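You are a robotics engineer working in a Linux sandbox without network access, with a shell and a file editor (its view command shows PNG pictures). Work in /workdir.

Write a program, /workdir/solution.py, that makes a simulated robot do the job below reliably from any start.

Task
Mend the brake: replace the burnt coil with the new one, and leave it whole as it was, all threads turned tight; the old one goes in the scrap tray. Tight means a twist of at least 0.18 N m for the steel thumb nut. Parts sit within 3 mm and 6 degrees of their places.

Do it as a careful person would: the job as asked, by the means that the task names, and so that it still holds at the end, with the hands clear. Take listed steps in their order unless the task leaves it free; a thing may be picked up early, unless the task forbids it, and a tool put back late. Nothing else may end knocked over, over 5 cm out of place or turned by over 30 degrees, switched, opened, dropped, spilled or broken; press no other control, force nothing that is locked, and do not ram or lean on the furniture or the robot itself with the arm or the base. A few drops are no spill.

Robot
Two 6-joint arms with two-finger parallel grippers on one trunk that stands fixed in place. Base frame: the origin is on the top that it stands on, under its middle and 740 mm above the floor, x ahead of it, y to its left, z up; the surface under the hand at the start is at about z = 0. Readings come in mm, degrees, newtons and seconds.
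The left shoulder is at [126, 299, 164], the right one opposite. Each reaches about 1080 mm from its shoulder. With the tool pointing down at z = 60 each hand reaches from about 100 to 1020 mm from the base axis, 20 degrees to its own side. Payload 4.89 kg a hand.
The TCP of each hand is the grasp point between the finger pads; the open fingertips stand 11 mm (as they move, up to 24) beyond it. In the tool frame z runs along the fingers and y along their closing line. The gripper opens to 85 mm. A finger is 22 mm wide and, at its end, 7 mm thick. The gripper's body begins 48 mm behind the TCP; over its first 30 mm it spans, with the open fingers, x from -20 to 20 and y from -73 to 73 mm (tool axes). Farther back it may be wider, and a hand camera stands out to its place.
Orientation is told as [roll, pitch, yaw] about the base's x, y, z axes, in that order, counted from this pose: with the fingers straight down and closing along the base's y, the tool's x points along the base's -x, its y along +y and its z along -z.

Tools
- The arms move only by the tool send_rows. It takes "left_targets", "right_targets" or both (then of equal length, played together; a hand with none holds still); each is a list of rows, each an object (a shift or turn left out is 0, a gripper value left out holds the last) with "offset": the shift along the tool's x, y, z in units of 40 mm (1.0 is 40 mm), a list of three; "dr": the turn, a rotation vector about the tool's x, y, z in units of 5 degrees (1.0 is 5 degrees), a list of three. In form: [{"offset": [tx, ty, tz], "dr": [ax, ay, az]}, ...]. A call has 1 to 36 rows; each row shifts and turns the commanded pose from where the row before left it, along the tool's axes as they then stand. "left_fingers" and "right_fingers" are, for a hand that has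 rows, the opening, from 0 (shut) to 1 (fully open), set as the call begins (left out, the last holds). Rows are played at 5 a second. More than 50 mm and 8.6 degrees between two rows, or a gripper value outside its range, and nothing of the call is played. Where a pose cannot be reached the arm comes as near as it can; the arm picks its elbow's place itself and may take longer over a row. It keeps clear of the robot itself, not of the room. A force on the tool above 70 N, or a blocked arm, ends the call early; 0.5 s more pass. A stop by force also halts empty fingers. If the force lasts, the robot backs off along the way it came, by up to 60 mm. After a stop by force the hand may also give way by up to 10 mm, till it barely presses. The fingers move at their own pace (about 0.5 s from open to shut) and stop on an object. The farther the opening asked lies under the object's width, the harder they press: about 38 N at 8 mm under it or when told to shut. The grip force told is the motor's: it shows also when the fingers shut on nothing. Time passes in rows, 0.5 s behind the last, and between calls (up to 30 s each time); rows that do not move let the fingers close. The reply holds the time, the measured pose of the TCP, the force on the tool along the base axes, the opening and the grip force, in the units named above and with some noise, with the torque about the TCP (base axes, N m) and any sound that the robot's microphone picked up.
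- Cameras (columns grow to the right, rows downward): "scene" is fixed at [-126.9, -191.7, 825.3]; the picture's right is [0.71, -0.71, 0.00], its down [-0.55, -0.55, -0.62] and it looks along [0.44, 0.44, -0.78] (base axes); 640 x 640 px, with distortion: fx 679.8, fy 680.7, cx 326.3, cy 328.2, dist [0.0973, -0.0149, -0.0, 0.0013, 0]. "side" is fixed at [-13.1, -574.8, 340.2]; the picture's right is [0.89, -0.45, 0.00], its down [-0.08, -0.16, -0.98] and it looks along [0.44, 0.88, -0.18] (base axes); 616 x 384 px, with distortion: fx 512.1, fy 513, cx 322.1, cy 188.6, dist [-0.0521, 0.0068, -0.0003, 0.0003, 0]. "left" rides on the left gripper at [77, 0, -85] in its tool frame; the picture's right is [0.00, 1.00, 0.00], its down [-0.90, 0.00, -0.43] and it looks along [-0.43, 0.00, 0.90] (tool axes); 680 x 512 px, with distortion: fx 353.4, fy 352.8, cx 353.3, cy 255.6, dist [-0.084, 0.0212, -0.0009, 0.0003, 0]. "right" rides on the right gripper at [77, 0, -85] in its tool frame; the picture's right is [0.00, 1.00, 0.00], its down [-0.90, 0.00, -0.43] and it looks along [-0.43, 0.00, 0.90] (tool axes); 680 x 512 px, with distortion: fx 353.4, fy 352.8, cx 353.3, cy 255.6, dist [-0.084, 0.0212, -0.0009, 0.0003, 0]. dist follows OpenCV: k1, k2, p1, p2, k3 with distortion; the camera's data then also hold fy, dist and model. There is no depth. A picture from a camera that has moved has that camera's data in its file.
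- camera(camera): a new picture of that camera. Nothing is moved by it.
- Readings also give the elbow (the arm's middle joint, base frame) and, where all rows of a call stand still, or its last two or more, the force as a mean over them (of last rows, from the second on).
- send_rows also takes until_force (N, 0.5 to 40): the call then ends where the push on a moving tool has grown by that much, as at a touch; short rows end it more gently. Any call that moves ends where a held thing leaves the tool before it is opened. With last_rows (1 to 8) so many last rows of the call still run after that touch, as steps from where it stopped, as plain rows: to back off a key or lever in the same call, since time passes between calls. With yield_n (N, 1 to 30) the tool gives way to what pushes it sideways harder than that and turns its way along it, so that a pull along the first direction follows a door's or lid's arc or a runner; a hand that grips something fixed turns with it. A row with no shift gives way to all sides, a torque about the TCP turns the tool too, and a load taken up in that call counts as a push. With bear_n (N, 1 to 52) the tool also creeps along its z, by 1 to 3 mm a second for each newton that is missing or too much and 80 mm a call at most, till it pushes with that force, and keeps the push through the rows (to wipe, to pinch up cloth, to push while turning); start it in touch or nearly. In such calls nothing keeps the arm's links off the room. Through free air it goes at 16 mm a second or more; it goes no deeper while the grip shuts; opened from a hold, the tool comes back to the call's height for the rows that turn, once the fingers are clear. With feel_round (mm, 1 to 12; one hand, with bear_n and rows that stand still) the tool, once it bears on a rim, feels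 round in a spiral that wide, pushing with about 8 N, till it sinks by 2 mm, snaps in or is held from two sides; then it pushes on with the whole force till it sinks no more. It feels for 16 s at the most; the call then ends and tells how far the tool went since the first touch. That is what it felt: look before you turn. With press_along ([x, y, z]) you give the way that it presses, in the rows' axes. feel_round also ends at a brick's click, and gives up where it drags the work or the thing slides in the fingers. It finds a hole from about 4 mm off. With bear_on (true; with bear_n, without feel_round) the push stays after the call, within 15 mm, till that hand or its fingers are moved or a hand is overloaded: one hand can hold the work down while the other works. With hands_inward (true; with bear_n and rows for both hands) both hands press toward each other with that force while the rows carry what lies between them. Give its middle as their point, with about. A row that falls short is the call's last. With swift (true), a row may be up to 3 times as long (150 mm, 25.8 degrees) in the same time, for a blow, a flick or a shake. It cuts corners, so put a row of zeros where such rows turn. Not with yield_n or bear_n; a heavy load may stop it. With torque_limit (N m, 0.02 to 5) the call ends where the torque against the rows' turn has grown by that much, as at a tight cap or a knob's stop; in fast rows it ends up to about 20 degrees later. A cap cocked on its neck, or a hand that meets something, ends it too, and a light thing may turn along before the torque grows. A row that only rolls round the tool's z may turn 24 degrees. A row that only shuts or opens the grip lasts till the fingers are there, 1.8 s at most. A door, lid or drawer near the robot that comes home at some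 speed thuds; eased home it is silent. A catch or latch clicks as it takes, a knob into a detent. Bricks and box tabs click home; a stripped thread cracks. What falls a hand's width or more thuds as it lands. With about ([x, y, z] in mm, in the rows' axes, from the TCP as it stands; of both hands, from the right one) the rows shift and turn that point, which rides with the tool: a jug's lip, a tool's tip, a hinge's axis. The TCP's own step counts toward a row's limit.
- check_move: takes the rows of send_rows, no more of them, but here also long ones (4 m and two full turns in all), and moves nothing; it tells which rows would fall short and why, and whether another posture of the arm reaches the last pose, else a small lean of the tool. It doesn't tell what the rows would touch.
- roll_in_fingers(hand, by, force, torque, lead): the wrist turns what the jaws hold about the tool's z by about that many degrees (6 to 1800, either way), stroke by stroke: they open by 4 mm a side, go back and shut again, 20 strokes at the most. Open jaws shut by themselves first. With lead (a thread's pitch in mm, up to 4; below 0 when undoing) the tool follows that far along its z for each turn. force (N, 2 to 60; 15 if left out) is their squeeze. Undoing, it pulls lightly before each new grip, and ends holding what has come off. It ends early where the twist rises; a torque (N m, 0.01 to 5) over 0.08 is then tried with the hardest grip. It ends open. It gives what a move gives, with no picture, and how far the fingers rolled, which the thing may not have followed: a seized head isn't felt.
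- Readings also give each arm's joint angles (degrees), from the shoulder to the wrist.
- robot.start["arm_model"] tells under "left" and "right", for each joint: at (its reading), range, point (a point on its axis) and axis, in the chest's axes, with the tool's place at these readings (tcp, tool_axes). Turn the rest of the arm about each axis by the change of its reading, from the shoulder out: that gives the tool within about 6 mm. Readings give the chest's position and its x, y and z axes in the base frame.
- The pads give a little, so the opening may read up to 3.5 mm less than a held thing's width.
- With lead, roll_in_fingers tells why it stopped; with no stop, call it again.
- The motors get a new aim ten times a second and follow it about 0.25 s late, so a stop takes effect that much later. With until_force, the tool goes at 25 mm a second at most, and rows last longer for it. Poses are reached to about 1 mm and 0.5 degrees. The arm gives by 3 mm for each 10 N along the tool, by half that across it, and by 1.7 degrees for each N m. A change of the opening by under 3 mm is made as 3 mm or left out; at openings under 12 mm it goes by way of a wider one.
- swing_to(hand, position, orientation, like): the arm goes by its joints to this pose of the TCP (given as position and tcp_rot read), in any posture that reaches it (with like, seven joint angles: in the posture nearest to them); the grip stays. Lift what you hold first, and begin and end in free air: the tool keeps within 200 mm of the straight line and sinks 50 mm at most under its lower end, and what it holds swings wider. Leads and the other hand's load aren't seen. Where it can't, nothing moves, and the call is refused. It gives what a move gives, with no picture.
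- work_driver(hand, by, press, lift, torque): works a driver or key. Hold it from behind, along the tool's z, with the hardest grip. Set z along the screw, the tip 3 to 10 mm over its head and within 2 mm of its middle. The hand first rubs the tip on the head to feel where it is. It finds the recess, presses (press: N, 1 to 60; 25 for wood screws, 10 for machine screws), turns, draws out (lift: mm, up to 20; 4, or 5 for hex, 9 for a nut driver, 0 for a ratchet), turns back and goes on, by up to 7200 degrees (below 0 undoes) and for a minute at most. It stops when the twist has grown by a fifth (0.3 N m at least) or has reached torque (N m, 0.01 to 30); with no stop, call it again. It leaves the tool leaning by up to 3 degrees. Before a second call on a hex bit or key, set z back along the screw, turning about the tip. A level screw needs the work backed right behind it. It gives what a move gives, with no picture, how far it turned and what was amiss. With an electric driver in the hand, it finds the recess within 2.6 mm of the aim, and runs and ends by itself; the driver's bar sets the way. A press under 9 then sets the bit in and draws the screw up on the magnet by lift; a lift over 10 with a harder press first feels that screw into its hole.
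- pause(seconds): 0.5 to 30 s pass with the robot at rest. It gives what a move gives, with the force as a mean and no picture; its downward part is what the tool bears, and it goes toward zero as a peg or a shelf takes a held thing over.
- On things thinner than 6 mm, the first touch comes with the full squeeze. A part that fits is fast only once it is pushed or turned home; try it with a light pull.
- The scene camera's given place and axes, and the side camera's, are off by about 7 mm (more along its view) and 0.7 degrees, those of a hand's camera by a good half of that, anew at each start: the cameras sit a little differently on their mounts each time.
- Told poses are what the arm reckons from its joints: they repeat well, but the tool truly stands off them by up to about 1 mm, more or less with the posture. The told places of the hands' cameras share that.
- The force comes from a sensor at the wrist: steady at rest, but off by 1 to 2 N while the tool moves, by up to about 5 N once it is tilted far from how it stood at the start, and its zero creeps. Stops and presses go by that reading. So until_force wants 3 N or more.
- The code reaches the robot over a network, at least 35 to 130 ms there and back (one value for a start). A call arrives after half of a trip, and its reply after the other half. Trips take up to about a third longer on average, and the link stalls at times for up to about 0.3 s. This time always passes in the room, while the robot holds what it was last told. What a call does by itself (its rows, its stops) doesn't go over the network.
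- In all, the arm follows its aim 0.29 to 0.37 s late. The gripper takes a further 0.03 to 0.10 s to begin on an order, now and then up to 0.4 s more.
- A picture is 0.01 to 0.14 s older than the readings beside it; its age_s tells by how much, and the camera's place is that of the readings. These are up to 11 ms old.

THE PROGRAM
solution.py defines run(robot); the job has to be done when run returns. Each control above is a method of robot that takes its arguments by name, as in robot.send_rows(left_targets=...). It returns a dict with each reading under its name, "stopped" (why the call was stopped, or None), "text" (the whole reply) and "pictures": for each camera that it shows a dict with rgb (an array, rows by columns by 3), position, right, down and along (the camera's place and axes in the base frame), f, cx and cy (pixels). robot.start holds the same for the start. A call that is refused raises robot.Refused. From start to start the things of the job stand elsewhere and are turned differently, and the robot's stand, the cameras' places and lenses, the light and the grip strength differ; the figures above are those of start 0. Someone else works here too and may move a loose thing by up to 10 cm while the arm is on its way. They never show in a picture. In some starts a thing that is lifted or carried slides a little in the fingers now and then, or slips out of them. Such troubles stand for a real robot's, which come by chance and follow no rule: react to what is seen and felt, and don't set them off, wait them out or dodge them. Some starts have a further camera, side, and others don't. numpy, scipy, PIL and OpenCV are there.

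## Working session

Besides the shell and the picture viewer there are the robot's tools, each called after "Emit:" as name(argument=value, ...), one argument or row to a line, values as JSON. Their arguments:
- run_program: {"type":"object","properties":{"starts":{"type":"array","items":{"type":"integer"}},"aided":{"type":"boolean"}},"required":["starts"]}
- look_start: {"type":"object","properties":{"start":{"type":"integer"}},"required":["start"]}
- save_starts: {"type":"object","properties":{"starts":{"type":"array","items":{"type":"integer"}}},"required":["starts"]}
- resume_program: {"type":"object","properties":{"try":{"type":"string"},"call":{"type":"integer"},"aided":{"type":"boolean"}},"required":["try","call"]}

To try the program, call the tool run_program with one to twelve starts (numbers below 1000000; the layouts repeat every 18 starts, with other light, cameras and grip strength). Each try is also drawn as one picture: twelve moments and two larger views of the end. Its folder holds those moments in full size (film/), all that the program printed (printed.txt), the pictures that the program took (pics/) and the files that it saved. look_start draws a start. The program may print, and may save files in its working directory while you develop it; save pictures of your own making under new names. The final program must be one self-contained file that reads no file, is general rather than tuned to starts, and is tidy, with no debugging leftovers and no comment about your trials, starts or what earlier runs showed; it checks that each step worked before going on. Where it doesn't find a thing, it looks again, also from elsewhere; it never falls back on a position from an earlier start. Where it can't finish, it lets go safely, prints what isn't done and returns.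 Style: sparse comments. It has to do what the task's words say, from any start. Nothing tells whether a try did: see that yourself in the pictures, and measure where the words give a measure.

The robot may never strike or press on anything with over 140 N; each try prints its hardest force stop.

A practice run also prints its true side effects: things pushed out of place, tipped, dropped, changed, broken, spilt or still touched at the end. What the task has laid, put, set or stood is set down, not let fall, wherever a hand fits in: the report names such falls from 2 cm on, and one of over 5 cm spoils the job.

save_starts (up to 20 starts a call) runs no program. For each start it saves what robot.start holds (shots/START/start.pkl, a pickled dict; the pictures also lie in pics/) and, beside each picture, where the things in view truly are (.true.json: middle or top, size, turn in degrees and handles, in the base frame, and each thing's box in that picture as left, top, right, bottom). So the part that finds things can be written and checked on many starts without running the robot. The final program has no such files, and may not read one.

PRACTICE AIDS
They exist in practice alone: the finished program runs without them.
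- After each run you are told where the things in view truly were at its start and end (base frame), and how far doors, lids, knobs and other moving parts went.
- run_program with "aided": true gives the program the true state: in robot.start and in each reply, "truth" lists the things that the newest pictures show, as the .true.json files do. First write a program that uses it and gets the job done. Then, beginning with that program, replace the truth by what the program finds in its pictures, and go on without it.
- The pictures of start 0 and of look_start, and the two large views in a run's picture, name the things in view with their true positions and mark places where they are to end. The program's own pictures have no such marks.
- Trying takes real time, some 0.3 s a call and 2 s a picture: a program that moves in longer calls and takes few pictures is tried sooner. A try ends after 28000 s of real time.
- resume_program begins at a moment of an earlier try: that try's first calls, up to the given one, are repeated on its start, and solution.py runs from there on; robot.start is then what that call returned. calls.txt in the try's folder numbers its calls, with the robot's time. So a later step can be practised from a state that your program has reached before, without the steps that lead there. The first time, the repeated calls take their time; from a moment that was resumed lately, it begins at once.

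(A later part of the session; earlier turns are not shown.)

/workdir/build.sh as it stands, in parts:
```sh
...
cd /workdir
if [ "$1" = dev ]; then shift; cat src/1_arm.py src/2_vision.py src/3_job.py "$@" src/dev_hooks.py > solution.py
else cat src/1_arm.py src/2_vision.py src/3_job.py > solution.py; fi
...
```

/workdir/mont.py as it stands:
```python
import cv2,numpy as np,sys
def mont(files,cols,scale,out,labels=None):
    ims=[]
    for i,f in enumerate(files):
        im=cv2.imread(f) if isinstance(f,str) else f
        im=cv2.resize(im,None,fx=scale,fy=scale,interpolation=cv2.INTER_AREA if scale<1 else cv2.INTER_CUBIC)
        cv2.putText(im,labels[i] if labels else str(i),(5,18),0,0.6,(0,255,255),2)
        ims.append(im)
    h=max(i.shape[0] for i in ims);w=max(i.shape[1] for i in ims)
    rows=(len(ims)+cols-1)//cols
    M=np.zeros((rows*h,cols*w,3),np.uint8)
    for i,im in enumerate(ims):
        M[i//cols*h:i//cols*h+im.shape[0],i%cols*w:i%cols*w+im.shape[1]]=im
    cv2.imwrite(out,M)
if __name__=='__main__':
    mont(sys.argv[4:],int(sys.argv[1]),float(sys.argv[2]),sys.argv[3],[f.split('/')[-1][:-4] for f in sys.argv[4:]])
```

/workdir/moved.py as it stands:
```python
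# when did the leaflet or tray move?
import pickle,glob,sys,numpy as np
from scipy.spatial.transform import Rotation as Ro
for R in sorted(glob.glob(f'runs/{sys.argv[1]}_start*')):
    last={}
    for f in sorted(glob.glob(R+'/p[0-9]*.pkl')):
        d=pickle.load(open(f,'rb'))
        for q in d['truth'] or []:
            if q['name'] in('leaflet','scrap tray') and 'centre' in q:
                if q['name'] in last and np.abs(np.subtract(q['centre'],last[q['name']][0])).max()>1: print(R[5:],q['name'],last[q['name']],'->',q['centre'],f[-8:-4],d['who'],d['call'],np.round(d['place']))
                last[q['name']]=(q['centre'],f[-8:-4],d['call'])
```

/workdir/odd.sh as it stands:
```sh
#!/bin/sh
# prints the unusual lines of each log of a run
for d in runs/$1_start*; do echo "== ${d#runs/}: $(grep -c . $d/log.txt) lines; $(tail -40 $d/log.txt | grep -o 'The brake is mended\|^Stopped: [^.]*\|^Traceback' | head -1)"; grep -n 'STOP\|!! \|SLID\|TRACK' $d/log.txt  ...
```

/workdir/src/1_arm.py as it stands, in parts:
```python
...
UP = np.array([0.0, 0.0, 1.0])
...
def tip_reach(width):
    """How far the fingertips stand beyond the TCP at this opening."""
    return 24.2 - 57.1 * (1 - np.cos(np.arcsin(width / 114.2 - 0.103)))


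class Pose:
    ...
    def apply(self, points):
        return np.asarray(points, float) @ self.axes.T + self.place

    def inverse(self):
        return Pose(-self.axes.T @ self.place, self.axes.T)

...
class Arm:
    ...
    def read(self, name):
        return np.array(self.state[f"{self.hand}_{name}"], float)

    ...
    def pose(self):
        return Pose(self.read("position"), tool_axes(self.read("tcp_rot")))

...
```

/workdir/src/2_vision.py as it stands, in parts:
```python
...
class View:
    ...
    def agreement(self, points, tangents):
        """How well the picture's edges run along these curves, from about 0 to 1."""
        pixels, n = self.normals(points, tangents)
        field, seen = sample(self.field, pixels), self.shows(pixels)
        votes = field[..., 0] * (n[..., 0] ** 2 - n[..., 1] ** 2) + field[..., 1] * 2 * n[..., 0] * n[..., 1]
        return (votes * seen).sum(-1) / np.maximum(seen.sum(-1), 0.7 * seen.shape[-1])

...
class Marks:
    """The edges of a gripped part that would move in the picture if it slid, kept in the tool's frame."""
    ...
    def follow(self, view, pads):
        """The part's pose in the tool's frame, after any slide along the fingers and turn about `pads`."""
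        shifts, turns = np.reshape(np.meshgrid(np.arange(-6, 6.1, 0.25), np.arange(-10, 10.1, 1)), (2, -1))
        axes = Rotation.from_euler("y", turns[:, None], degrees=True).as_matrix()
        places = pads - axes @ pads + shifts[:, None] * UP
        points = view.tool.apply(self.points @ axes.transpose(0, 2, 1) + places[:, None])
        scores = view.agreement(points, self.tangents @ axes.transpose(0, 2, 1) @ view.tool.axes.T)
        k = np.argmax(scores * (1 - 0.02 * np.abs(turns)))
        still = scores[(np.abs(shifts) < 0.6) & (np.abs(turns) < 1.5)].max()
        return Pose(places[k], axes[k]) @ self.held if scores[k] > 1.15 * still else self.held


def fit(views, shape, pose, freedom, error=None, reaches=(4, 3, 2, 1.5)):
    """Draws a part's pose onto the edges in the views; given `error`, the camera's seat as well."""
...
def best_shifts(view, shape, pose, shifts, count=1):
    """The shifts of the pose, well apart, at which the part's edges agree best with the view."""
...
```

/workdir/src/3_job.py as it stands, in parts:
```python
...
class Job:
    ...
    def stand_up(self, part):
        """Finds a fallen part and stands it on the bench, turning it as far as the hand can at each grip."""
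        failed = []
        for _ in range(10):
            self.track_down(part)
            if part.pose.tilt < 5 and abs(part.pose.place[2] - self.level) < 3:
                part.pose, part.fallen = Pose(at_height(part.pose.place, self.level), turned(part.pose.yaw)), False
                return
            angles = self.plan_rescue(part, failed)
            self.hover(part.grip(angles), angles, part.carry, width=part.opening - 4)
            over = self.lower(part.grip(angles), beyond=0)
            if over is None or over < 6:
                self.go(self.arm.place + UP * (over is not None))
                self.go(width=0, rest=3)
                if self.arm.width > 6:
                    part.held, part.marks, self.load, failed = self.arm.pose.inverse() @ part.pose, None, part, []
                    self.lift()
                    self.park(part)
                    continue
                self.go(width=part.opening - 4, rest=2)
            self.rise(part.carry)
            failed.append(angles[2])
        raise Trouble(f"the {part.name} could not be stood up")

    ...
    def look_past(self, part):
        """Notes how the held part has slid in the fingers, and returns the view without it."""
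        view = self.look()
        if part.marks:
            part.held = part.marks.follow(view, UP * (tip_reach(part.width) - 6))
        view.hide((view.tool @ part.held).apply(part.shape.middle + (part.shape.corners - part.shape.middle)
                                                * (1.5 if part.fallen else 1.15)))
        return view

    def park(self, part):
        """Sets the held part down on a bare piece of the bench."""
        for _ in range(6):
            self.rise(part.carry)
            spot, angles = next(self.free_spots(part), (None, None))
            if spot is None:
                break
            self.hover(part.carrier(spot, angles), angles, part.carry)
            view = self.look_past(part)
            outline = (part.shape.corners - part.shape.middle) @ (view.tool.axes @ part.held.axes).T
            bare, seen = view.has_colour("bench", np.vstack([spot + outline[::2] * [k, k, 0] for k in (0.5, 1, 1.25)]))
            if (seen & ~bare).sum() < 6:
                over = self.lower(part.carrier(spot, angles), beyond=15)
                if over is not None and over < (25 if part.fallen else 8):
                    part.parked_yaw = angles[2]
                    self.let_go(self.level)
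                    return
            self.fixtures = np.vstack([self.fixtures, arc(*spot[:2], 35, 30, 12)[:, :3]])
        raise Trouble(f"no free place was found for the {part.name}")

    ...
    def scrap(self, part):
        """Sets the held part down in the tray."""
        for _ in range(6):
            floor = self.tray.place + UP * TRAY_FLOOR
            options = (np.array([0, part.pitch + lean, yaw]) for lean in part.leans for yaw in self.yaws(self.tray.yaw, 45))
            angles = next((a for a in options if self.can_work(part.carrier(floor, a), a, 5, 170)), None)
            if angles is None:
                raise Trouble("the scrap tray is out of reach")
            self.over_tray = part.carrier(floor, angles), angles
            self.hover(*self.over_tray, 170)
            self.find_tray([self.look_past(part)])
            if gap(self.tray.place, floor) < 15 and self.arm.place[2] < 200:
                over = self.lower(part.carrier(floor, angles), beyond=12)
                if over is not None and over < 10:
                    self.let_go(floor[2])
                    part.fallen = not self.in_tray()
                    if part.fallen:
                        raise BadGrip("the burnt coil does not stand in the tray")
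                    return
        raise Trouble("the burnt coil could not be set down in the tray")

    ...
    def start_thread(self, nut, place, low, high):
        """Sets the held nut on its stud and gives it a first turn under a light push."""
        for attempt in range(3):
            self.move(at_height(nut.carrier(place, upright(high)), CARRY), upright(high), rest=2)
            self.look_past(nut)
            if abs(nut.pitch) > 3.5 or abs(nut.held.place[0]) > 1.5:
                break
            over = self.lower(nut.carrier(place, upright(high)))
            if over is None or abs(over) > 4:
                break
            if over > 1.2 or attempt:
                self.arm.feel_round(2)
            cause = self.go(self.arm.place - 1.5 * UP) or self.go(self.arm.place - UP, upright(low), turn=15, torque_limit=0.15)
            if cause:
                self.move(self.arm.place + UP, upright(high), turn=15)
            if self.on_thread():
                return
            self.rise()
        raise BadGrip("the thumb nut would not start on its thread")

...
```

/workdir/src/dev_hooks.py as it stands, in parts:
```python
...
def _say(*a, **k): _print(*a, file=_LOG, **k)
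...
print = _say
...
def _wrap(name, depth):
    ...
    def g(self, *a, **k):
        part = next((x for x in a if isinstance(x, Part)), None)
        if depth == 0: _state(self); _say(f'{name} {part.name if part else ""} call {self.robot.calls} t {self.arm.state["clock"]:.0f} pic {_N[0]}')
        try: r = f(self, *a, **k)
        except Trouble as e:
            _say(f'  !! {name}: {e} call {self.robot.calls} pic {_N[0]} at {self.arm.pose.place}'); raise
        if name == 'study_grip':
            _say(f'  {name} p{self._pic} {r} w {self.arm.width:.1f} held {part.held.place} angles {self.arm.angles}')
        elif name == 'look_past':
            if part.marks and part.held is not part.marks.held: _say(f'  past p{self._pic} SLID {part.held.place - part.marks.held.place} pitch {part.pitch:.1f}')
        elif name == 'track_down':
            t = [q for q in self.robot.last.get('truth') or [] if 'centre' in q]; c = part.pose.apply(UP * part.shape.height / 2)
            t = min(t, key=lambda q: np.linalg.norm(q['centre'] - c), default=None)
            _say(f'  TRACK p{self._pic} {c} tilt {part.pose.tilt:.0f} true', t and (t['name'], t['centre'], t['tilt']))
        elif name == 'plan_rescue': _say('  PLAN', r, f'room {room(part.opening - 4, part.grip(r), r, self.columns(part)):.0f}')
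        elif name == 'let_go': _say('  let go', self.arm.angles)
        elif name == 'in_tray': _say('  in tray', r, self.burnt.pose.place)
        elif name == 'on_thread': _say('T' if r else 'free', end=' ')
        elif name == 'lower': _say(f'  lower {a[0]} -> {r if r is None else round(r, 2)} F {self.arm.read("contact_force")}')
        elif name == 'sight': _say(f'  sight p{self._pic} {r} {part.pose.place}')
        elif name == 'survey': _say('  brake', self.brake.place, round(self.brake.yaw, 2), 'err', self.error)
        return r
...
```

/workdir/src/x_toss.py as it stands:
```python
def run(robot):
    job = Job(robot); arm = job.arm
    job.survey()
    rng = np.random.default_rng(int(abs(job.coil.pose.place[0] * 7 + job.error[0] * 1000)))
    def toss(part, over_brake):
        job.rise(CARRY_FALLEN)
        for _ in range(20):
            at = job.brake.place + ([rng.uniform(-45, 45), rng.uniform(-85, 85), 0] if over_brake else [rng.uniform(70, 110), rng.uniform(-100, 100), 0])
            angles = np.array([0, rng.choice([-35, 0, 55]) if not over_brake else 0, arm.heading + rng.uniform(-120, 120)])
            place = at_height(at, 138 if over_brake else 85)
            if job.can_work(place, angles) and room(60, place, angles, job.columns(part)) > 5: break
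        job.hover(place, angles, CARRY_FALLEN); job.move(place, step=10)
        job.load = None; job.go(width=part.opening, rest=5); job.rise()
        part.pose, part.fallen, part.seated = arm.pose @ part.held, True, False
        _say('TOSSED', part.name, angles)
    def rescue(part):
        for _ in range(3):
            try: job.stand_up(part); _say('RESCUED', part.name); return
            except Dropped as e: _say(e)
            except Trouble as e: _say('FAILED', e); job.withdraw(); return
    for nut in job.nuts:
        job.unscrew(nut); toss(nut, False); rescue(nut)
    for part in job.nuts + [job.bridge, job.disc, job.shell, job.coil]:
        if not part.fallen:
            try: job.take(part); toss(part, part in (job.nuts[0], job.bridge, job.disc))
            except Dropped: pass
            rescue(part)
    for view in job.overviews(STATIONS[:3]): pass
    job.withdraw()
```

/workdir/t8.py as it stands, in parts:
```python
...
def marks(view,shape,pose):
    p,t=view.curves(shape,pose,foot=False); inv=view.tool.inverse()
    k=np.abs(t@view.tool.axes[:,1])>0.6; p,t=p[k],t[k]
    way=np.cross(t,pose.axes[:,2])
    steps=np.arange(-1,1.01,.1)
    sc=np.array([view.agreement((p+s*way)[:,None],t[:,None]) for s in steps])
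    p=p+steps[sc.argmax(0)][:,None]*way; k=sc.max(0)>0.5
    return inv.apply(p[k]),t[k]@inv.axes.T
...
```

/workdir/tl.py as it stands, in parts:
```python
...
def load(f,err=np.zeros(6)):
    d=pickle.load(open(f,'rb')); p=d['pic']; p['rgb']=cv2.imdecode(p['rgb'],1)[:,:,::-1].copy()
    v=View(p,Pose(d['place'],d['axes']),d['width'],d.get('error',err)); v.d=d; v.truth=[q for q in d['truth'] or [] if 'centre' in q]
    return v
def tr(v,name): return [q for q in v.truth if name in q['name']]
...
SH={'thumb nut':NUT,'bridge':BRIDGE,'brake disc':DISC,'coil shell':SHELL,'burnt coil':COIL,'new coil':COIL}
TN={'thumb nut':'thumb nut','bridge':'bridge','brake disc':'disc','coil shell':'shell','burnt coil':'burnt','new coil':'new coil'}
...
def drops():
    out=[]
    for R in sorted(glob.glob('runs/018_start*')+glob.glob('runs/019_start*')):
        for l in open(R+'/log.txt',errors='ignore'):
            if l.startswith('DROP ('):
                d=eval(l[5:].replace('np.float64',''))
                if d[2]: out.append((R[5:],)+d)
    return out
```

```bash
cd /workdir && cat > t33.py <<'E'
from tl import *
import os
pairs=[]
if not os.path.exists('pairs.pkl'):
  for R in sorted(glob.glob('runs/017_start*')+glob.glob('runs/014_start*')+glob.glob('runs/020_start*')):
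    for f in sorted(glob.glob(R+'/p[0-9]*.pkl')):
        d=pickle.load(open(f,'rb'))
        if d['who']=='study_grip': first=f; h0=None
        if d['who']=='views_round': first=None
        if d.get('held') and d['who'] in('look_past',) and first:
            h0=h0 or d['held']; pairs.append((first,f,h0))
  pickle.dump(pairs,open('pairs.pkl','wb'))
pairs=pickle.load(open('pairs.pkl','rb')); ims=[]; ratios=[]
for first,f,h in pairs:
    n=h[0]; sh=SH[n]; held=Pose(*h[1:]); v0=load(first); v=load(f); tool=v0.tool
    shifts = np.array([tool.axes @ (x, y, 0) for x in np.arange(-9, 9, 0.25) for y in np.arange(-1, 1.1, 0.25)])
    seen = fit([v0], sh, best_shifts(v0, sh, tool @ held, shifts)[0][1], [2, 2, 0, 0, 0, 2])
    m=Marks(v0,sh,seen,held); pads=UP*(tip_reach(v.d['width'])-6)
    shifts, turns = np.reshape(np.meshgrid(np.arange(-6, 20.1, 0.25), np.arange(-10, 10.1, 1)), (2, -1))
    axes = Rotation.from_euler("y", turns[:, None], degrees=True).as_matrix()
    places = pads - axes @ pads + shifts[:, None] * UP
    S=[w.agreement(w.tool.apply(m.points @ axes.transpose(0, 2, 1) + places[:, None]), m.tangents @ axes.transpose(0, 2, 1) @ w.tool.axes.T) for w in (v0,v)]
    res=[]
    for e in (v0,v):
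        t=sorted(tr(e,TN[n]),key=lambda q:np.linalg.norm(q['centre']-e.tool.place))
        res.append((e.tool.inverse().apply(t[0]['centre']),t[0]['tilt']) if t else (np.zeros(3),0))
    dt=res[1][1]-(np.degrees(np.arccos(min(1,-v.tool.axes[2,2]))-np.arccos(min(1,-v0.tool.axes[2,2]))))
    ratios.append((f[5:-4],n,(res[1][0]-res[0][0])[2],dt,S[0],S[1],shifts,turns))
pickle.dump(ratios,open('follow.pkl','wb'))
E
python t33.py; cat > t36.py <<'E'
import pickle,numpy as np,sys
R=pickle.load(open('follow.pkl','rb')); low=[]
for f,n,dz,dt,S0,S,shifts,turns in R:
    near=(abs(shifts)<.6)&(abs(turns)<1.5); first=S0[near].max()
    k=np.argmax(S*(1-.02*abs(turns)-float(sys.argv[1])*abs(shifts))); still=S[near].max(); low.append(round(S[k]/first,2))
    if abs(dz)>2.5 or abs(shifts[k])>2.9 or abs(turns[k])>2: print(f,n[-5:],f'true {dz:.1f} {dt:.0f} | first {first:.2f} still {still:.2f} best {S[k]:.2f}',shifts[k],turns[k])
print(len(R),sorted(low)[:12])
E
python t36.py 0.0 | sed 's/np.float64//g'
```

```text
017_start11/p028 shell true 2.0 -0 | first 0.91 still 0.28 best 0.71 3.25 -1.0
017_start14/p042 b nut true -2.7 0 | first 0.88 still -0.06 best 0.63 -4.25 1.0
017_start14/p043 b nut true -2.9 -0 | first 0.88 still 0.14 best 0.87 -2.5 0.0
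017_start14/p065 b nut true -0.5 179 | first 0.83 still 0.41 best 0.46 -0.75 3.0
017_start17/p025  coil true -0.4 6 | first 0.95 still 0.27 best 0.82 1.25 -7.0
020_start107/p015 ridge true 0.6 1 | first 0.93 still 0.52 best 0.60 2.25 -5.0
020_start9/p015 ridge true 2.1 3 | first 0.91 still 0.61 best 0.69 1.25 -3.0
020_start9/p025  coil true 12.9 -0 | first 0.92 still 0.07 best 0.91 14.0 -1.0
020_start9/p026  coil true 11.7 -8 | first 0.92 still 0.01 best 0.89 11.75 -7.0
020_start9/p027  coil true 11.4 -4 | first 0.92 still 0.05 best 0.90 13.5 2.0
020_start9/p039 shell true 2.7 -0 | first 0.88 still 0.46 best 0.73 2.25 0.0
220 [(0.49), (0.54), (0.55), (0.58), (0.6), (0.62), (0.63), (0.64), (0.65), (0.65), (0.66), (0.66)]
```

```bash
cd /workdir && python - <<'E'
def rep(a,b):
    global s
    assert s.count(a)==1,(a,s.count(a)); s=s.replace(a,b)
s=open('src/2_vision.py').read()
rep("np.arange(-6, 6.1, 0.25), np.arange(-10, 10.1, 1)","np.arange(-6, 20.1, 0.25), np.arange(-12, 12.1, 1)")
rep('''turn about `pads`."""''','''turn about `pads`; None if unclear."""''')
rep('''        return Pose(places[k], axes[k]) @ self.held if scores[k] > 1.15 * still else self.held''','''        if scores[k] < 0.33:
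            return None
        return Pose(places[k], axes[k]) @ self.held if scores[k] > 1.25 * still else self.held''')
open('src/2_vision.py','w').write(s)
s=open('src/3_job.py').read()
rep('''        if part.marks:
            part.held = part.marks.follow(view, UP * (tip_reach(part.width) - 6))
''','''        if not part.fallen:
            held = part.marks.follow(view, UP * (tip_reach(part.width) - 6))
            part.held, part.fallen = held or part.held, held is None
''')
rep("part.held, part.marks, self.load, failed = self.arm.pose.inverse() @ part.pose, None, part, []","part.held, self.load, failed = self.arm.pose.inverse() @ part.pose, part, []")
rep('''                if over is not None and over < 10:
''','''                if over is not None and over < (25 if part.fallen else 10):
''')
rep('''            self.look_past(part)
            angles[1] = part.pitch
''','''            self.look_past(part)
            if part.fallen:
                break
            angles[1] = part.pitch
''')
rep("if abs(nut.pitch) > 3.5 or","if nut.fallen or abs(nut.pitch) > 3.5 or")
open('src/3_job.py','w').write(s)
s=open('src/dev_hooks.py').read()
rep("if part.marks and part.held is not part.marks.held:","if part.fallen: _say(f'  past p{self._pic} SLID? fallen')\n            elif part.held is not part.marks.held:")
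open('src/dev_hooks.py','w').write(s)
E
./build.sh dev; for d in runs/020_*; do grep -a -A1 '  sight' $d/log.txt | grep -a -c '  sight'; done | tr '\n' ' '; grep -a 'lower' runs/020_start10[2-7]/log.txt | sed 's/.*-> //' | awk '$1!="None" && ($1>2 || $1<-2)' | tr '\n' ';' | cut -c1-900; grep -a 'in tray' runs/020_*/log.txt | cut -c10-80 | head -8
```

```text
8 1 9 9 7 7 8 7 7 8 2.61 F [-0.3  0.2  0.9];18.76 F [-0.1  0.6 -1.4];30.16 F [-2.3  0.6 -2.9];18.05 F [-0.3  0.  -1.6];16.4 F [ 0.7  0.4 -1.1];24.26 F [-0.5  0.7 -1.5];-2.84 F [ 0.5  0.  -2. ];2.18 F [ 0.   0.4 -0.2];2.19 F [1.  2.4 1.5];30.73 F [ 0.2  1.6 -3.5];17.8 F [ 0.5  0.6 -2.5];-10.07 F [0.4 0.2 0.5];
start10/log.txt:  in tray True [256.19 -71.8    3.51]
start10/log.txt:  in tray True [256.16 -71.83   3.51]
start102/log.txt:  in tray True [344.81 -56.56   3.87]
start102/log.txt:  in tray True [345.   -56.38   3.87]
start103/log.txt:  in tray True [ 128.57 -246.86    3.37]
start103/log.txt:  in tray True [ 128.41 -247.02    3.37]
start104/log.txt:  in tray True [266.77 -54.21   4.65]
start104/log.txt:  in tray True [266.6  -54.39   4.65]
```

Emit:
run_program(
  starts=[101,108,109,110,111,112,113,114,115,116],
  aided=true,
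)

```text
start 101: the program ran to its end; ended at 777 s after 426 calls; force stops 0; side effects: none; picture: runs/024_start101/film.png
truly, at the start (base frame, mm): spool brake body middle [225.0, 50.0, 43.0], turned -90.0 degrees; new coil middle [315.0, 104.0, 15.0], turned 54.0 degrees; steel coil shell middle [225.0, 50.0, 37.0], turned -90.0 degrees; lined brake disc middle [225.0, 50.0, 60.0], turned -90.0 degrees; orange brake bridge middle [225.0, 50.0, 73.0], turned -90.0 degrees; steel thumb nut middle [225.0, 105.0, 86.0], turned -90.0 degrees; steel thumb nut middle [225.0, -5.0, 86.0], turned -90.0 degrees; scrap tray top [149.0, -193.0, 4.0], turned -62.0 degrees; leaflet middle [562.0, -13.0, 133.0], turned -99.0 degrees
truly, at the end (base frame, mm): spool brake body middle [225.0, 50.0, 43.0], turned -90.0 degrees; new coil middle [225.0, 50.0, 35.0], turned -20.0 degrees; steel coil shell middle [225.0, 50.0, 37.0], turned -90.0 degrees; lined brake disc middle [225.0, 50.0, 60.0], turned -90.0 degrees; orange brake bridge middle [224.0, 50.0, 73.0], turned -90.0 degrees; steel thumb nut middle [225.0, 105.0, 86.0], turned -39.0 degrees; steel thumb nut middle [225.0, -5.0, 86.0], turned 30.0 degrees; burnt coil middle [152.0, -193.0, 19.0], turned -17.0 degrees; scrap tray top [149.0, -193.0, 4.0], turned -62.0 degrees; scrap tray middle [149.0, -193.0, 14.0], turned -62.0 degrees; leaflet middle [562.0, -13.0, 133.0], turned -99.0 degrees

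start 108: the program ran to its end; ended at 793 s after 411 calls; force stops 0; side effects: none; picture: runs/024_start108/film.png
truly, at the start (base frame, mm): spool brake body middle [225.0, 200.0, 43.0], turned -90.0 degrees; new coil middle [303.0, 309.0, 15.0], turned -17.0 degrees; steel coil shell middle [225.0, 200.0, 37.0], turned -90.0 degrees; lined brake disc middle [225.0, 200.0, 60.0], turned -90.0 degrees; orange brake bridge middle [225.0, 200.0, 73.0], turned -90.0 degrees; steel thumb nut middle [225.0, 255.0, 86.0], turned -90.0 degrees; steel thumb nut middle [225.0, 145.0, 86.0], turned -90.0 degrees; scrap tray top [209.0, -18.0, 4.0], turned -94.0 degrees; leaflet middle [513.0, 74.0, 133.0], turned -96.0 degrees; scrap tray middle [209.0, -18.0, 14.0], turned -94.0 degrees
truly, at the end (base frame, mm): spool brake body middle [225.0, 200.0, 43.0], turned -90.0 degrees; new coil middle [226.0, 200.0, 35.0], turned -1.0 degrees; steel coil shell middle [226.0, 199.0, 37.0], turned -83.0 degrees; lined brake disc middle [225.0, 200.0, 60.0], turned -90.0 degrees; orange brake bridge middle [225.0, 201.0, 73.0], turned -90.0 degrees; steel thumb nut middle [225.0, 255.0, 86.0], turned 87.0 degrees; steel thumb nut middle [225.0, 145.0, 86.0], turned 41.0 degrees; burnt coil middle [210.0, -17.0, 19.0], turned -94.0 degrees; scrap tray top [209.0, -18.0, 4.0], turned -94.0 degrees; leaflet middle [513.0, 74.0, 133.0], turned -96.0 degrees; scrap tray middle [209.0, -18.0, 14.0], turned -94.0 degrees

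start 109: the program ran to its end; ended at 777 s after 419 calls; force stops 0; side effects: none; picture: runs/024_start109/film.png
truly, at the start (base frame, mm): spool brake body middle [175.0, 100.0, 43.0], turned -90.0 degrees; new coil middle [110.0, 241.0, 15.0], turned -40.0 degrees; steel coil shell middle [175.0, 100.0, 37.0], turned -90.0 degrees; lined brake disc middle [175.0, 100.0, 60.0], turned -90.0 degrees; orange brake bridge middle [175.0, 100.0, 73.0], turned -90.0 degrees; steel thumb nut middle [175.0, 155.0, 86.0], turned -90.0 degrees; steel thumb nut middle [175.0, 45.0, 86.0], turned -90.0 degrees; scrap tray top [177.0, -201.0, 4.0], turned -113.0 degrees; leaflet middle [523.0, 187.0, 133.0], turned -81.0 degrees
truly, at the end (base frame, mm): spool brake body middle [175.0, 100.0, 43.0], turned -90.0 degrees; new coil middle [175.0, 100.0, 35.0], turned -55.0 degrees; steel coil shell middle [175.0, 101.0, 37.0], turned -90.0 degrees; lined brake disc middle [175.0, 100.0, 60.0], turned -90.0 degrees; orange brake bridge middle [175.0, 100.0, 73.0], turned -90.0 degrees; steel thumb nut middle [175.0, 155.0, 86.0], turned 87.0 degrees; steel thumb nut middle [175.0, 45.0, 86.0], turned 40.0 degrees; burnt coil middle [180.0, -200.0, 19.0], turned -69.0 degrees; scrap tray top [177.0, -201.0, 4.0], turned -113.0 degrees; leaflet middle [523.0, 187.0, 133.0], turned -81.0 degrees

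start 110: the program ran to its end; ended at 810 s after 420 calls; force stops 0; side effects: none; picture: runs/024_start110/film.png
truly, at the start (base frame, mm): spool brake body middle [225.0, 50.0, 43.0], turned -90.0 degrees; new coil middle [94.0, 276.0, 15.0], turned 46.0 degrees; steel coil shell middle [225.0, 50.0, 37.0], turned -90.0 degrees; lined brake disc middle [225.0, 50.0, 60.0], turned -90.0 degrees; orange brake bridge middle [225.0, 50.0, 73.0], turned -90.0 degrees; steel thumb nut middle [225.0, 105.0, 86.0], turned -90.0 degrees; steel thumb nut middle [225.0, -5.0, 86.0], turned -90.0 degrees; scrap tray top [170.0, -148.0, 4.0], turned -80.0 degrees; leaflet middle [631.0, 43.0, 133.0], turned -96.0 degrees
truly, at the end (base frame, mm): spool brake body middle [225.0, 50.0, 43.0], turned -90.0 degrees; new coil middle [225.0, 50.0, 35.0], turned 31.0 degrees; steel coil shell middle [225.0, 50.0, 37.0], turned -90.0 degrees; lined brake disc middle [225.0, 50.0, 60.0], turned -90.0 degrees; orange brake bridge middle [225.0, 50.0, 73.0], turned -90.0 degrees; steel thumb nut middle [225.0, 105.0, 86.0], turned 53.0 degrees; steel thumb nut middle [225.0, -5.0, 86.0], turned 34.0 degrees; burnt coil middle [170.0, -149.0, 19.0], turned -82.0 degrees; scrap tray top [170.0, -148.0, 4.0], turned -80.0 degrees; scrap tray middle [170.0, -148.0, 14.0], turned -80.0 degrees; leaflet middle [631.0, 43.0, 133.0], turned -96.0 degrees

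start 111: the program ran to its end; ended at 776 s after 410 calls; force stops 0; side effects: none; picture: runs/024_start111/film.png
truly, at the start (base frame, mm): spool brake body middle [275.0, 100.0, 43.0], turned -90.0 degrees; new coil middle [304.0, 238.0, 15.0], turned 22.0 degrees; steel coil shell middle [275.0, 100.0, 37.0], turned -90.0 degrees; lined brake disc middle [275.0, 100.0, 60.0], turned -90.0 degrees; orange brake bridge middle [275.0, 100.0, 73.0], turned -90.0 degrees; steel thumb nut middle [275.0, 155.0, 86.0], turned -90.0 degrees; steel thumb nut middle [275.0, 45.0, 86.0], turned -90.0 degrees; scrap tray top [225.0, -79.0, 4.0], turned -68.0 degrees; leaflet middle [587.0, 145.0, 133.0], turned -108.0 degrees
truly, at the end (base frame, mm): spool brake body middle [275.0, 100.0, 43.0], turned -90.0 degrees; new coil middle [275.0, 100.0, 35.0], turned 8.0 degrees; steel coil shell middle [275.0, 100.0, 37.0], turned -90.0 degrees; lined brake disc middle [275.0, 99.0, 60.0], turned -90.0 degrees; orange brake bridge middle [275.0, 99.0, 73.0], turned -90.0 degrees; steel thumb nut middle [275.0, 155.0, 86.0], turned 80.0 degrees; steel thumb nut middle [275.0, 45.0, 86.0], turned 32.0 degrees; burnt coil middle [225.0, -78.0, 19.0], turned -70.0 degrees; scrap tray top [225.0, -79.0, 4.0], turned -68.0 degrees; leaflet middle [587.0, 145.0, 133.0], turned -108.0 degrees; scrap tray middle [225.0, -79.0, 14.0], turned -68.0 degrees

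start 112: the program ran to its end; ended at 798 s after 423 calls; force stops 0; side effects: none; picture: runs/024_start112/film.png
truly, at the start (base frame, mm): spool brake body middle [225.0, 50.0, 43.0], turned -90.0 degrees; new coil middle [282.0, 265.0, 15.0], turned 91.0 degrees; steel coil shell middle [225.0, 50.0, 37.0], turned -90.0 degrees; lined brake disc middle [225.0, 50.0, 60.0], turned -90.0 degrees; orange brake bridge middle [225.0, 50.0, 73.0], turned -90.0 degrees; steel thumb nut middle [225.0, 105.0, 86.0], turned -90.0 degrees; steel thumb nut middle [225.0, -5.0, 86.0], turned -90.0 degrees; scrap tray top [163.0, -154.0, 4.0], turned -115.0 degrees; leaflet middle [536.0, 189.0, 133.0], turned -93.0 degrees
truly, at the end (base frame, mm): spool brake body middle [225.0, 50.0, 43.0], turned -90.0 degrees; new coil middle [225.0, 50.0, 35.0], turned 75.0 degrees; steel coil shell middle [225.0, 51.0, 37.0], turned -90.0 degrees; lined brake disc middle [225.0, 50.0, 60.0], turned -90.0 degrees; orange brake bridge middle [225.0, 50.0, 73.0], turned -90.0 degrees; steel thumb nut middle [225.0, 105.0, 86.0], turned 10.0 degrees; steel thumb nut middle [225.0, -5.0, 86.0], turned 67.0 degrees; burnt coil middle [164.0, -152.0, 19.0], turned -69.0 degrees; scrap tray top [163.0, -154.0, 4.0], turned -115.0 degrees; leaflet middle [536.0, 189.0, 133.0], turned -93.0 degrees; scrap tray middle [163.0, -154.0, 14.0], turned -115.0 degrees

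start 113: the program ran to its end; ended at 797 s after 409 calls; force stops 0; side effects: none; picture: runs/024_start113/film.png
truly, at the start (base frame, mm): spool brake body middle [275.0, 100.0, 43.0], turned -90.0 degrees; new coil middle [402.0, 171.0, 15.0], turned -56.0 degrees; steel coil shell middle [275.0, 100.0, 37.0], turned -90.0 degrees; lined brake disc middle [275.0, 100.0, 60.0], turned -90.0 degrees; orange brake bridge middle [275.0, 100.0, 73.0], turned -90.0 degrees; steel thumb nut middle [275.0, 155.0, 86.0], turned -90.0 degrees; steel thumb nut middle [275.0, 45.0, 86.0], turned -90.0 degrees; scrap tray top [271.0, -75.0, 4.0], turned -95.0 degrees; leaflet middle [630.0, 5.0, 133.0], turned -82.0 degrees; scrap tray middle [271.0, -75.0, 14.0], turned -95.0 degrees
truly, at the end (base frame, mm): spool brake body middle [275.0, 100.0, 43.0], turned -90.0 degrees; new coil middle [275.0, 100.0, 35.0], turned -50.0 degrees; steel coil shell middle [276.0, 101.0, 37.0], turned -90.0 degrees; lined brake disc middle [275.0, 100.0, 60.0], turned -90.0 degrees; orange brake bridge middle [275.0, 100.0, 73.0], turned -90.0 degrees; steel thumb nut middle [275.0, 155.0, 86.0], turned 49.0 degrees; steel thumb nut middle [275.0, 45.0, 86.0], turned 30.0 degrees; burnt coil middle [270.0, -75.0, 19.0], turned -94.0 degrees; scrap tray top [271.0, -75.0, 4.0], turned -95.0 degrees; scrap tray middle [271.0, -75.0, 14.0], turned -95.0 degrees; leaflet middle [630.0, 5.0, 133.0], turned -82.0 degrees

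start 114: the program ran to its end; ended at 894 s after 481 calls; force stops 0; side effects: none; picture: runs/024_start114/film.png
truly, at the start (base frame, mm): spool brake body middle [225.0, 150.0, 43.0], turned -90.0 degrees; new coil middle [213.0, 296.0, 15.0], turned 19.0 degrees; steel coil shell middle [225.0, 150.0, 37.0], turned -90.0 degrees; lined brake disc middle [225.0, 150.0, 60.0], turned -90.0 degrees; orange brake bridge middle [225.0, 150.0, 73.0], turned -90.0 degrees; steel thumb nut middle [225.0, 205.0, 86.0], turned -90.0 degrees; steel thumb nut middle [225.0, 95.0, 86.0], turned -90.0 degrees; scrap tray top [323.0, -54.0, 4.0], turned -59.0 degrees; scrap tray middle [323.0, -54.0, 14.0], turned -59.0 degrees; leaflet middle [592.0, 201.0, 133.0], turned -107.0 degrees
truly, at the end (base frame, mm): spool brake body middle [225.0, 150.0, 43.0], turned -90.0 degrees; new coil middle [225.0, 150.0, 35.0], turned 34.0 degrees; steel coil shell middle [226.0, 150.0, 37.0], turned -90.0 degrees; lined brake disc middle [225.0, 150.0, 60.0], turned -97.0 degrees; orange brake bridge middle [226.0, 150.0, 73.0], turned -90.0 degrees; steel thumb nut middle [225.0, 205.0, 86.0], turned 84.0 degrees; steel thumb nut middle [225.0, 95.0, 86.0], turned 39.0 degrees; burnt coil middle [326.0, -55.0, 19.0], turned -103.0 degrees; scrap tray top [323.0, -54.0, 4.0], turned -59.0 degrees; leaflet middle [592.0, 201.0, 133.0], turned -107.0 degrees; scrap tray middle [323.0, -54.0, 14.0], turned -59.0 degrees

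start 115: the program ran to its end; ended at 902 s after 476 calls; force stops 0; side effects: none; picture: runs/024_start115/film.png
truly, at the start (base frame, mm): spool brake body middle [275.0, 200.0, 43.0], turned -90.0 degrees; new coil middle [175.0, 289.0, 15.0], turned 66.0 degrees; steel coil shell middle [275.0, 200.0, 37.0], turned -90.0 degrees; lined brake disc middle [275.0, 200.0, 60.0], turned -90.0 degrees; orange brake bridge middle [275.0, 200.0, 73.0], turned -90.0 degrees; steel thumb nut middle [275.0, 255.0, 86.0], turned -90.0 degrees; steel thumb nut middle [275.0, 145.0, 86.0], turned -90.0 degrees; scrap tray top [345.0, -68.0, 4.0], turned -101.0 degrees; leaflet middle [652.0, 102.0, 133.0], turned -73.0 degrees; scrap tray middle [345.0, -68.0, 14.0], turned -101.0 degrees
truly, at the end (base frame, mm): spool brake body middle [275.0, 200.0, 43.0], turned -90.0 degrees; new coil middle [275.0, 199.0, 35.0], turned 36.0 degrees; steel coil shell middle [275.0, 199.0, 37.0], turned -90.0 degrees; lined brake disc middle [275.0, 200.0, 60.0], turned -93.0 degrees; orange brake bridge middle [275.0, 200.0, 73.0], turned -90.0 degrees; steel thumb nut middle [275.0, 255.0, 86.0], turned 148.0 degrees; steel thumb nut middle [275.0, 145.0, 86.0], turned 39.0 degrees; burnt coil middle [346.0, -68.0, 19.0], turned -107.0 degrees; scrap tray top [345.0, -68.0, 4.0], turned -101.0 degrees; leaflet middle [652.0, 102.0, 133.0], turned -73.0 degrees; scrap tray middle [345.0, -68.0, 14.0], turned -101.0 degrees

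start 116: the program ran to its end; ended at 736 s after 430 calls; force stops 0; side effects: none; picture: runs/024_start116/film.png
truly, at the start (base frame, mm): spool brake body middle [225.0, 200.0, 43.0], turned -90.0 degrees; new coil middle [387.0, 266.0, 15.0], turned 48.0 degrees; steel coil shell middle [225.0, 200.0, 37.0], turned -90.0 degrees; lined brake disc middle [225.0, 200.0, 60.0], turned -90.0 degrees; orange brake bridge middle [225.0, 200.0, 73.0], turned -90.0 degrees; steel thumb nut middle [225.0, 255.0, 86.0], turned -90.0 degrees; steel thumb nut middle [225.0, 145.0, 86.0], turned -90.0 degrees; scrap tray top [185.0, -7.0, 4.0], turned -64.0 degrees; leaflet middle [554.0, 317.0, 133.0], turned -93.0 degrees; scrap tray middle [185.0, -7.0, 14.0], turned -64.0 degrees
truly, at the end (base frame, mm): spool brake body middle [225.0, 200.0, 43.0], turned -90.0 degrees; new coil middle [225.0, 200.0, 35.0], turned 63.0 degrees; steel coil shell middle [224.0, 201.0, 37.0], turned -90.0 degrees; lined brake disc middle [225.0, 200.0, 60.0], turned -90.0 degrees; orange brake bridge middle [225.0, 201.0, 73.0], turned -90.0 degrees; steel thumb nut middle [225.0, 255.0, 86.0], turned 87.0 degrees; steel thumb nut middle [395.0, 267.0, 8.0], turned -32.0 degrees; burnt coil middle [186.0, -8.0, 19.0], turned -111.0 degrees; scrap tray top [185.0, -7.0, 4.0], turned -64.0 degrees; scrap tray middle [185.0, -7.0, 14.0], turned -64.0 degrees; leaflet middle [554.0, 317.0, 133.0], turned -93.0 degrees
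```

```bash
cd /workdir; ./odd.sh 024 3 | cut -c1-150; tail -n 32 runs/024_start116/log.txt | cut -c1-190; python moved.py 024
```

```text
== 024_start101: 77 lines; The brake is mended
23:  past p17 SLID [0.   0.   2.25] pitch 0.0
53:  past p31 SLID [ 0.13  0.   -1.77] pitch -1.1
== 024_start108: 77 lines; The brake is mended
28:  past p19 SLID [0.   0.   2.25] pitch 0.0
== 024_start109: 76 lines; The brake is mended
== 024_start110: 77 lines; The brake is mended
== 024_start111: 80 lines; The brake is mended
76:  past p40 SLID [0.   0.   1.25] pitch -0.2
== 024_start112: 78 lines; The brake is mended
== 024_start113: 76 lines; The brake is mended
46:  past p28 SLID [ 0.  0. -2.] pitch 0.0
== 024_start114: 93 lines; The brake is mended
17:   STOP 156 send_rows stopped in row 2 (right hand): the held thing left the tool; the commanded pose is now the measured one
18:  !! take: the bridge slipped out of the fingers call 156 pic 15 at [225.8 177.9 138.2]
23:  TRACK p20 [225.04 150.77  73.87] tilt 2 true ('orange brake bridge', [225.0, 150.0, 73.0], 0)
== 024_start115: 92 lines; The brake is mended
23:  past p17 SLID [0. 0. 2.] pitch 0.1
34:  past p21 SLID [0.  0.  2.5] pitch 0.1
65:   STOP 300 send_rows stopped in row 5 (right hand): the held thing left the tool; the commanded pose is now the measured one
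== 024_start116: 81 lines; Stopped: the thumb nut was not found
69:   STOP 347 send_rows stopped in row 7 (right hand): the held thing left the tool; the commanded pose is now the measured one
70:  !! take: the thumb nut slipped out of the fingers call 347 pic 40 at [329.5 150.7 138.1]
78:  !! track_down: the thumb nut was not found call 428 pic 66 at [263.6  44.4 149.8]
  study_grip p30 True w 53.9 held [-0.55  0.   22.13] angles [ 0.    0.   -0.02]
fit_in brake disc call 263 t 468 pic 31
  lower [224.92 198.58  76.25] -> 0.05 F [0.1 0.1 0.4]
take bridge call 271 t 481 pic 32
  sight p32 True [370.42 120.95   0.07]
  lower [389.47 140.08  26.14] -> None F [ 0.1 -0.6  0.4]
  study_grip p33 True w 20.0 held [27.42  0.   26.08] angles [ 0.    0.   45.13]
fit_in bridge call 281 t 496 pic 34
  lower [224.96 226.59  94.14] -> -0.04 F [-0.4 -0.7  2.2]
take thumb nut call 289 t 508 pic 35
  sight p35 True [320.03 199.91   0.07]
  lower [320.03 199.91  26.32] -> None F [0.  0.1 0.1]
  study_grip p36 True w 25.5 held [ 0.74  0.   25.93] angles [  0.    0.  155.1]
screw_on thumb nut call 299 t 524 pic 37
  lower [224.82 253.37 110.03] -> 0.17 F [ 0.3 -0.5  0.3]
T take thumb nut call 337 t 619 pic 38
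  sight p38 True [329.9  150.47   0.07]
  lower [329.9  150.47  26.32] -> None F [-0.2  0.  -0.2]
  study_grip p39 True w 25.5 held [ 0.19  0.   26.33] angles [  0.    0.  135.5]
   STOP 347 send_rows stopped in row 7 (right hand): the held thing left the tool; the commanded pose is now the measured one
  !! take: the thumb nut slipped out of the fingers call 347 pic 40 at [329.5 150.7 138.1]
the thumb nut slipped out of the fingers
take thumb nut call 347 t 636 pic 40
stand_up thumb nut call 347 t 636 pic 40
  FALLEN p40+6 [329.58 150.64] ['0.40@[225 254  90]']
  FALLEN p49+5 [224.96 254.13] ['0.78@[225 254  89]']
  FALLEN p54+6 [224.92 144.13] []
  FALLEN p60+6 [185.  -9.] []
  !! track_down: the thumb nut was not found call 428 pic 66 at [263.6  44.4 149.8]
  !! stand_up: the thumb nut was not found call 428 pic 66 at [263.6  44.4 149.8]
  !! take: the thumb nut was not found call 428 pic 66 at [263.6  44.4 149.8]
Stopped: the thumb nut was not found. Not done: tightening a thumb nut; checking the brake.
```

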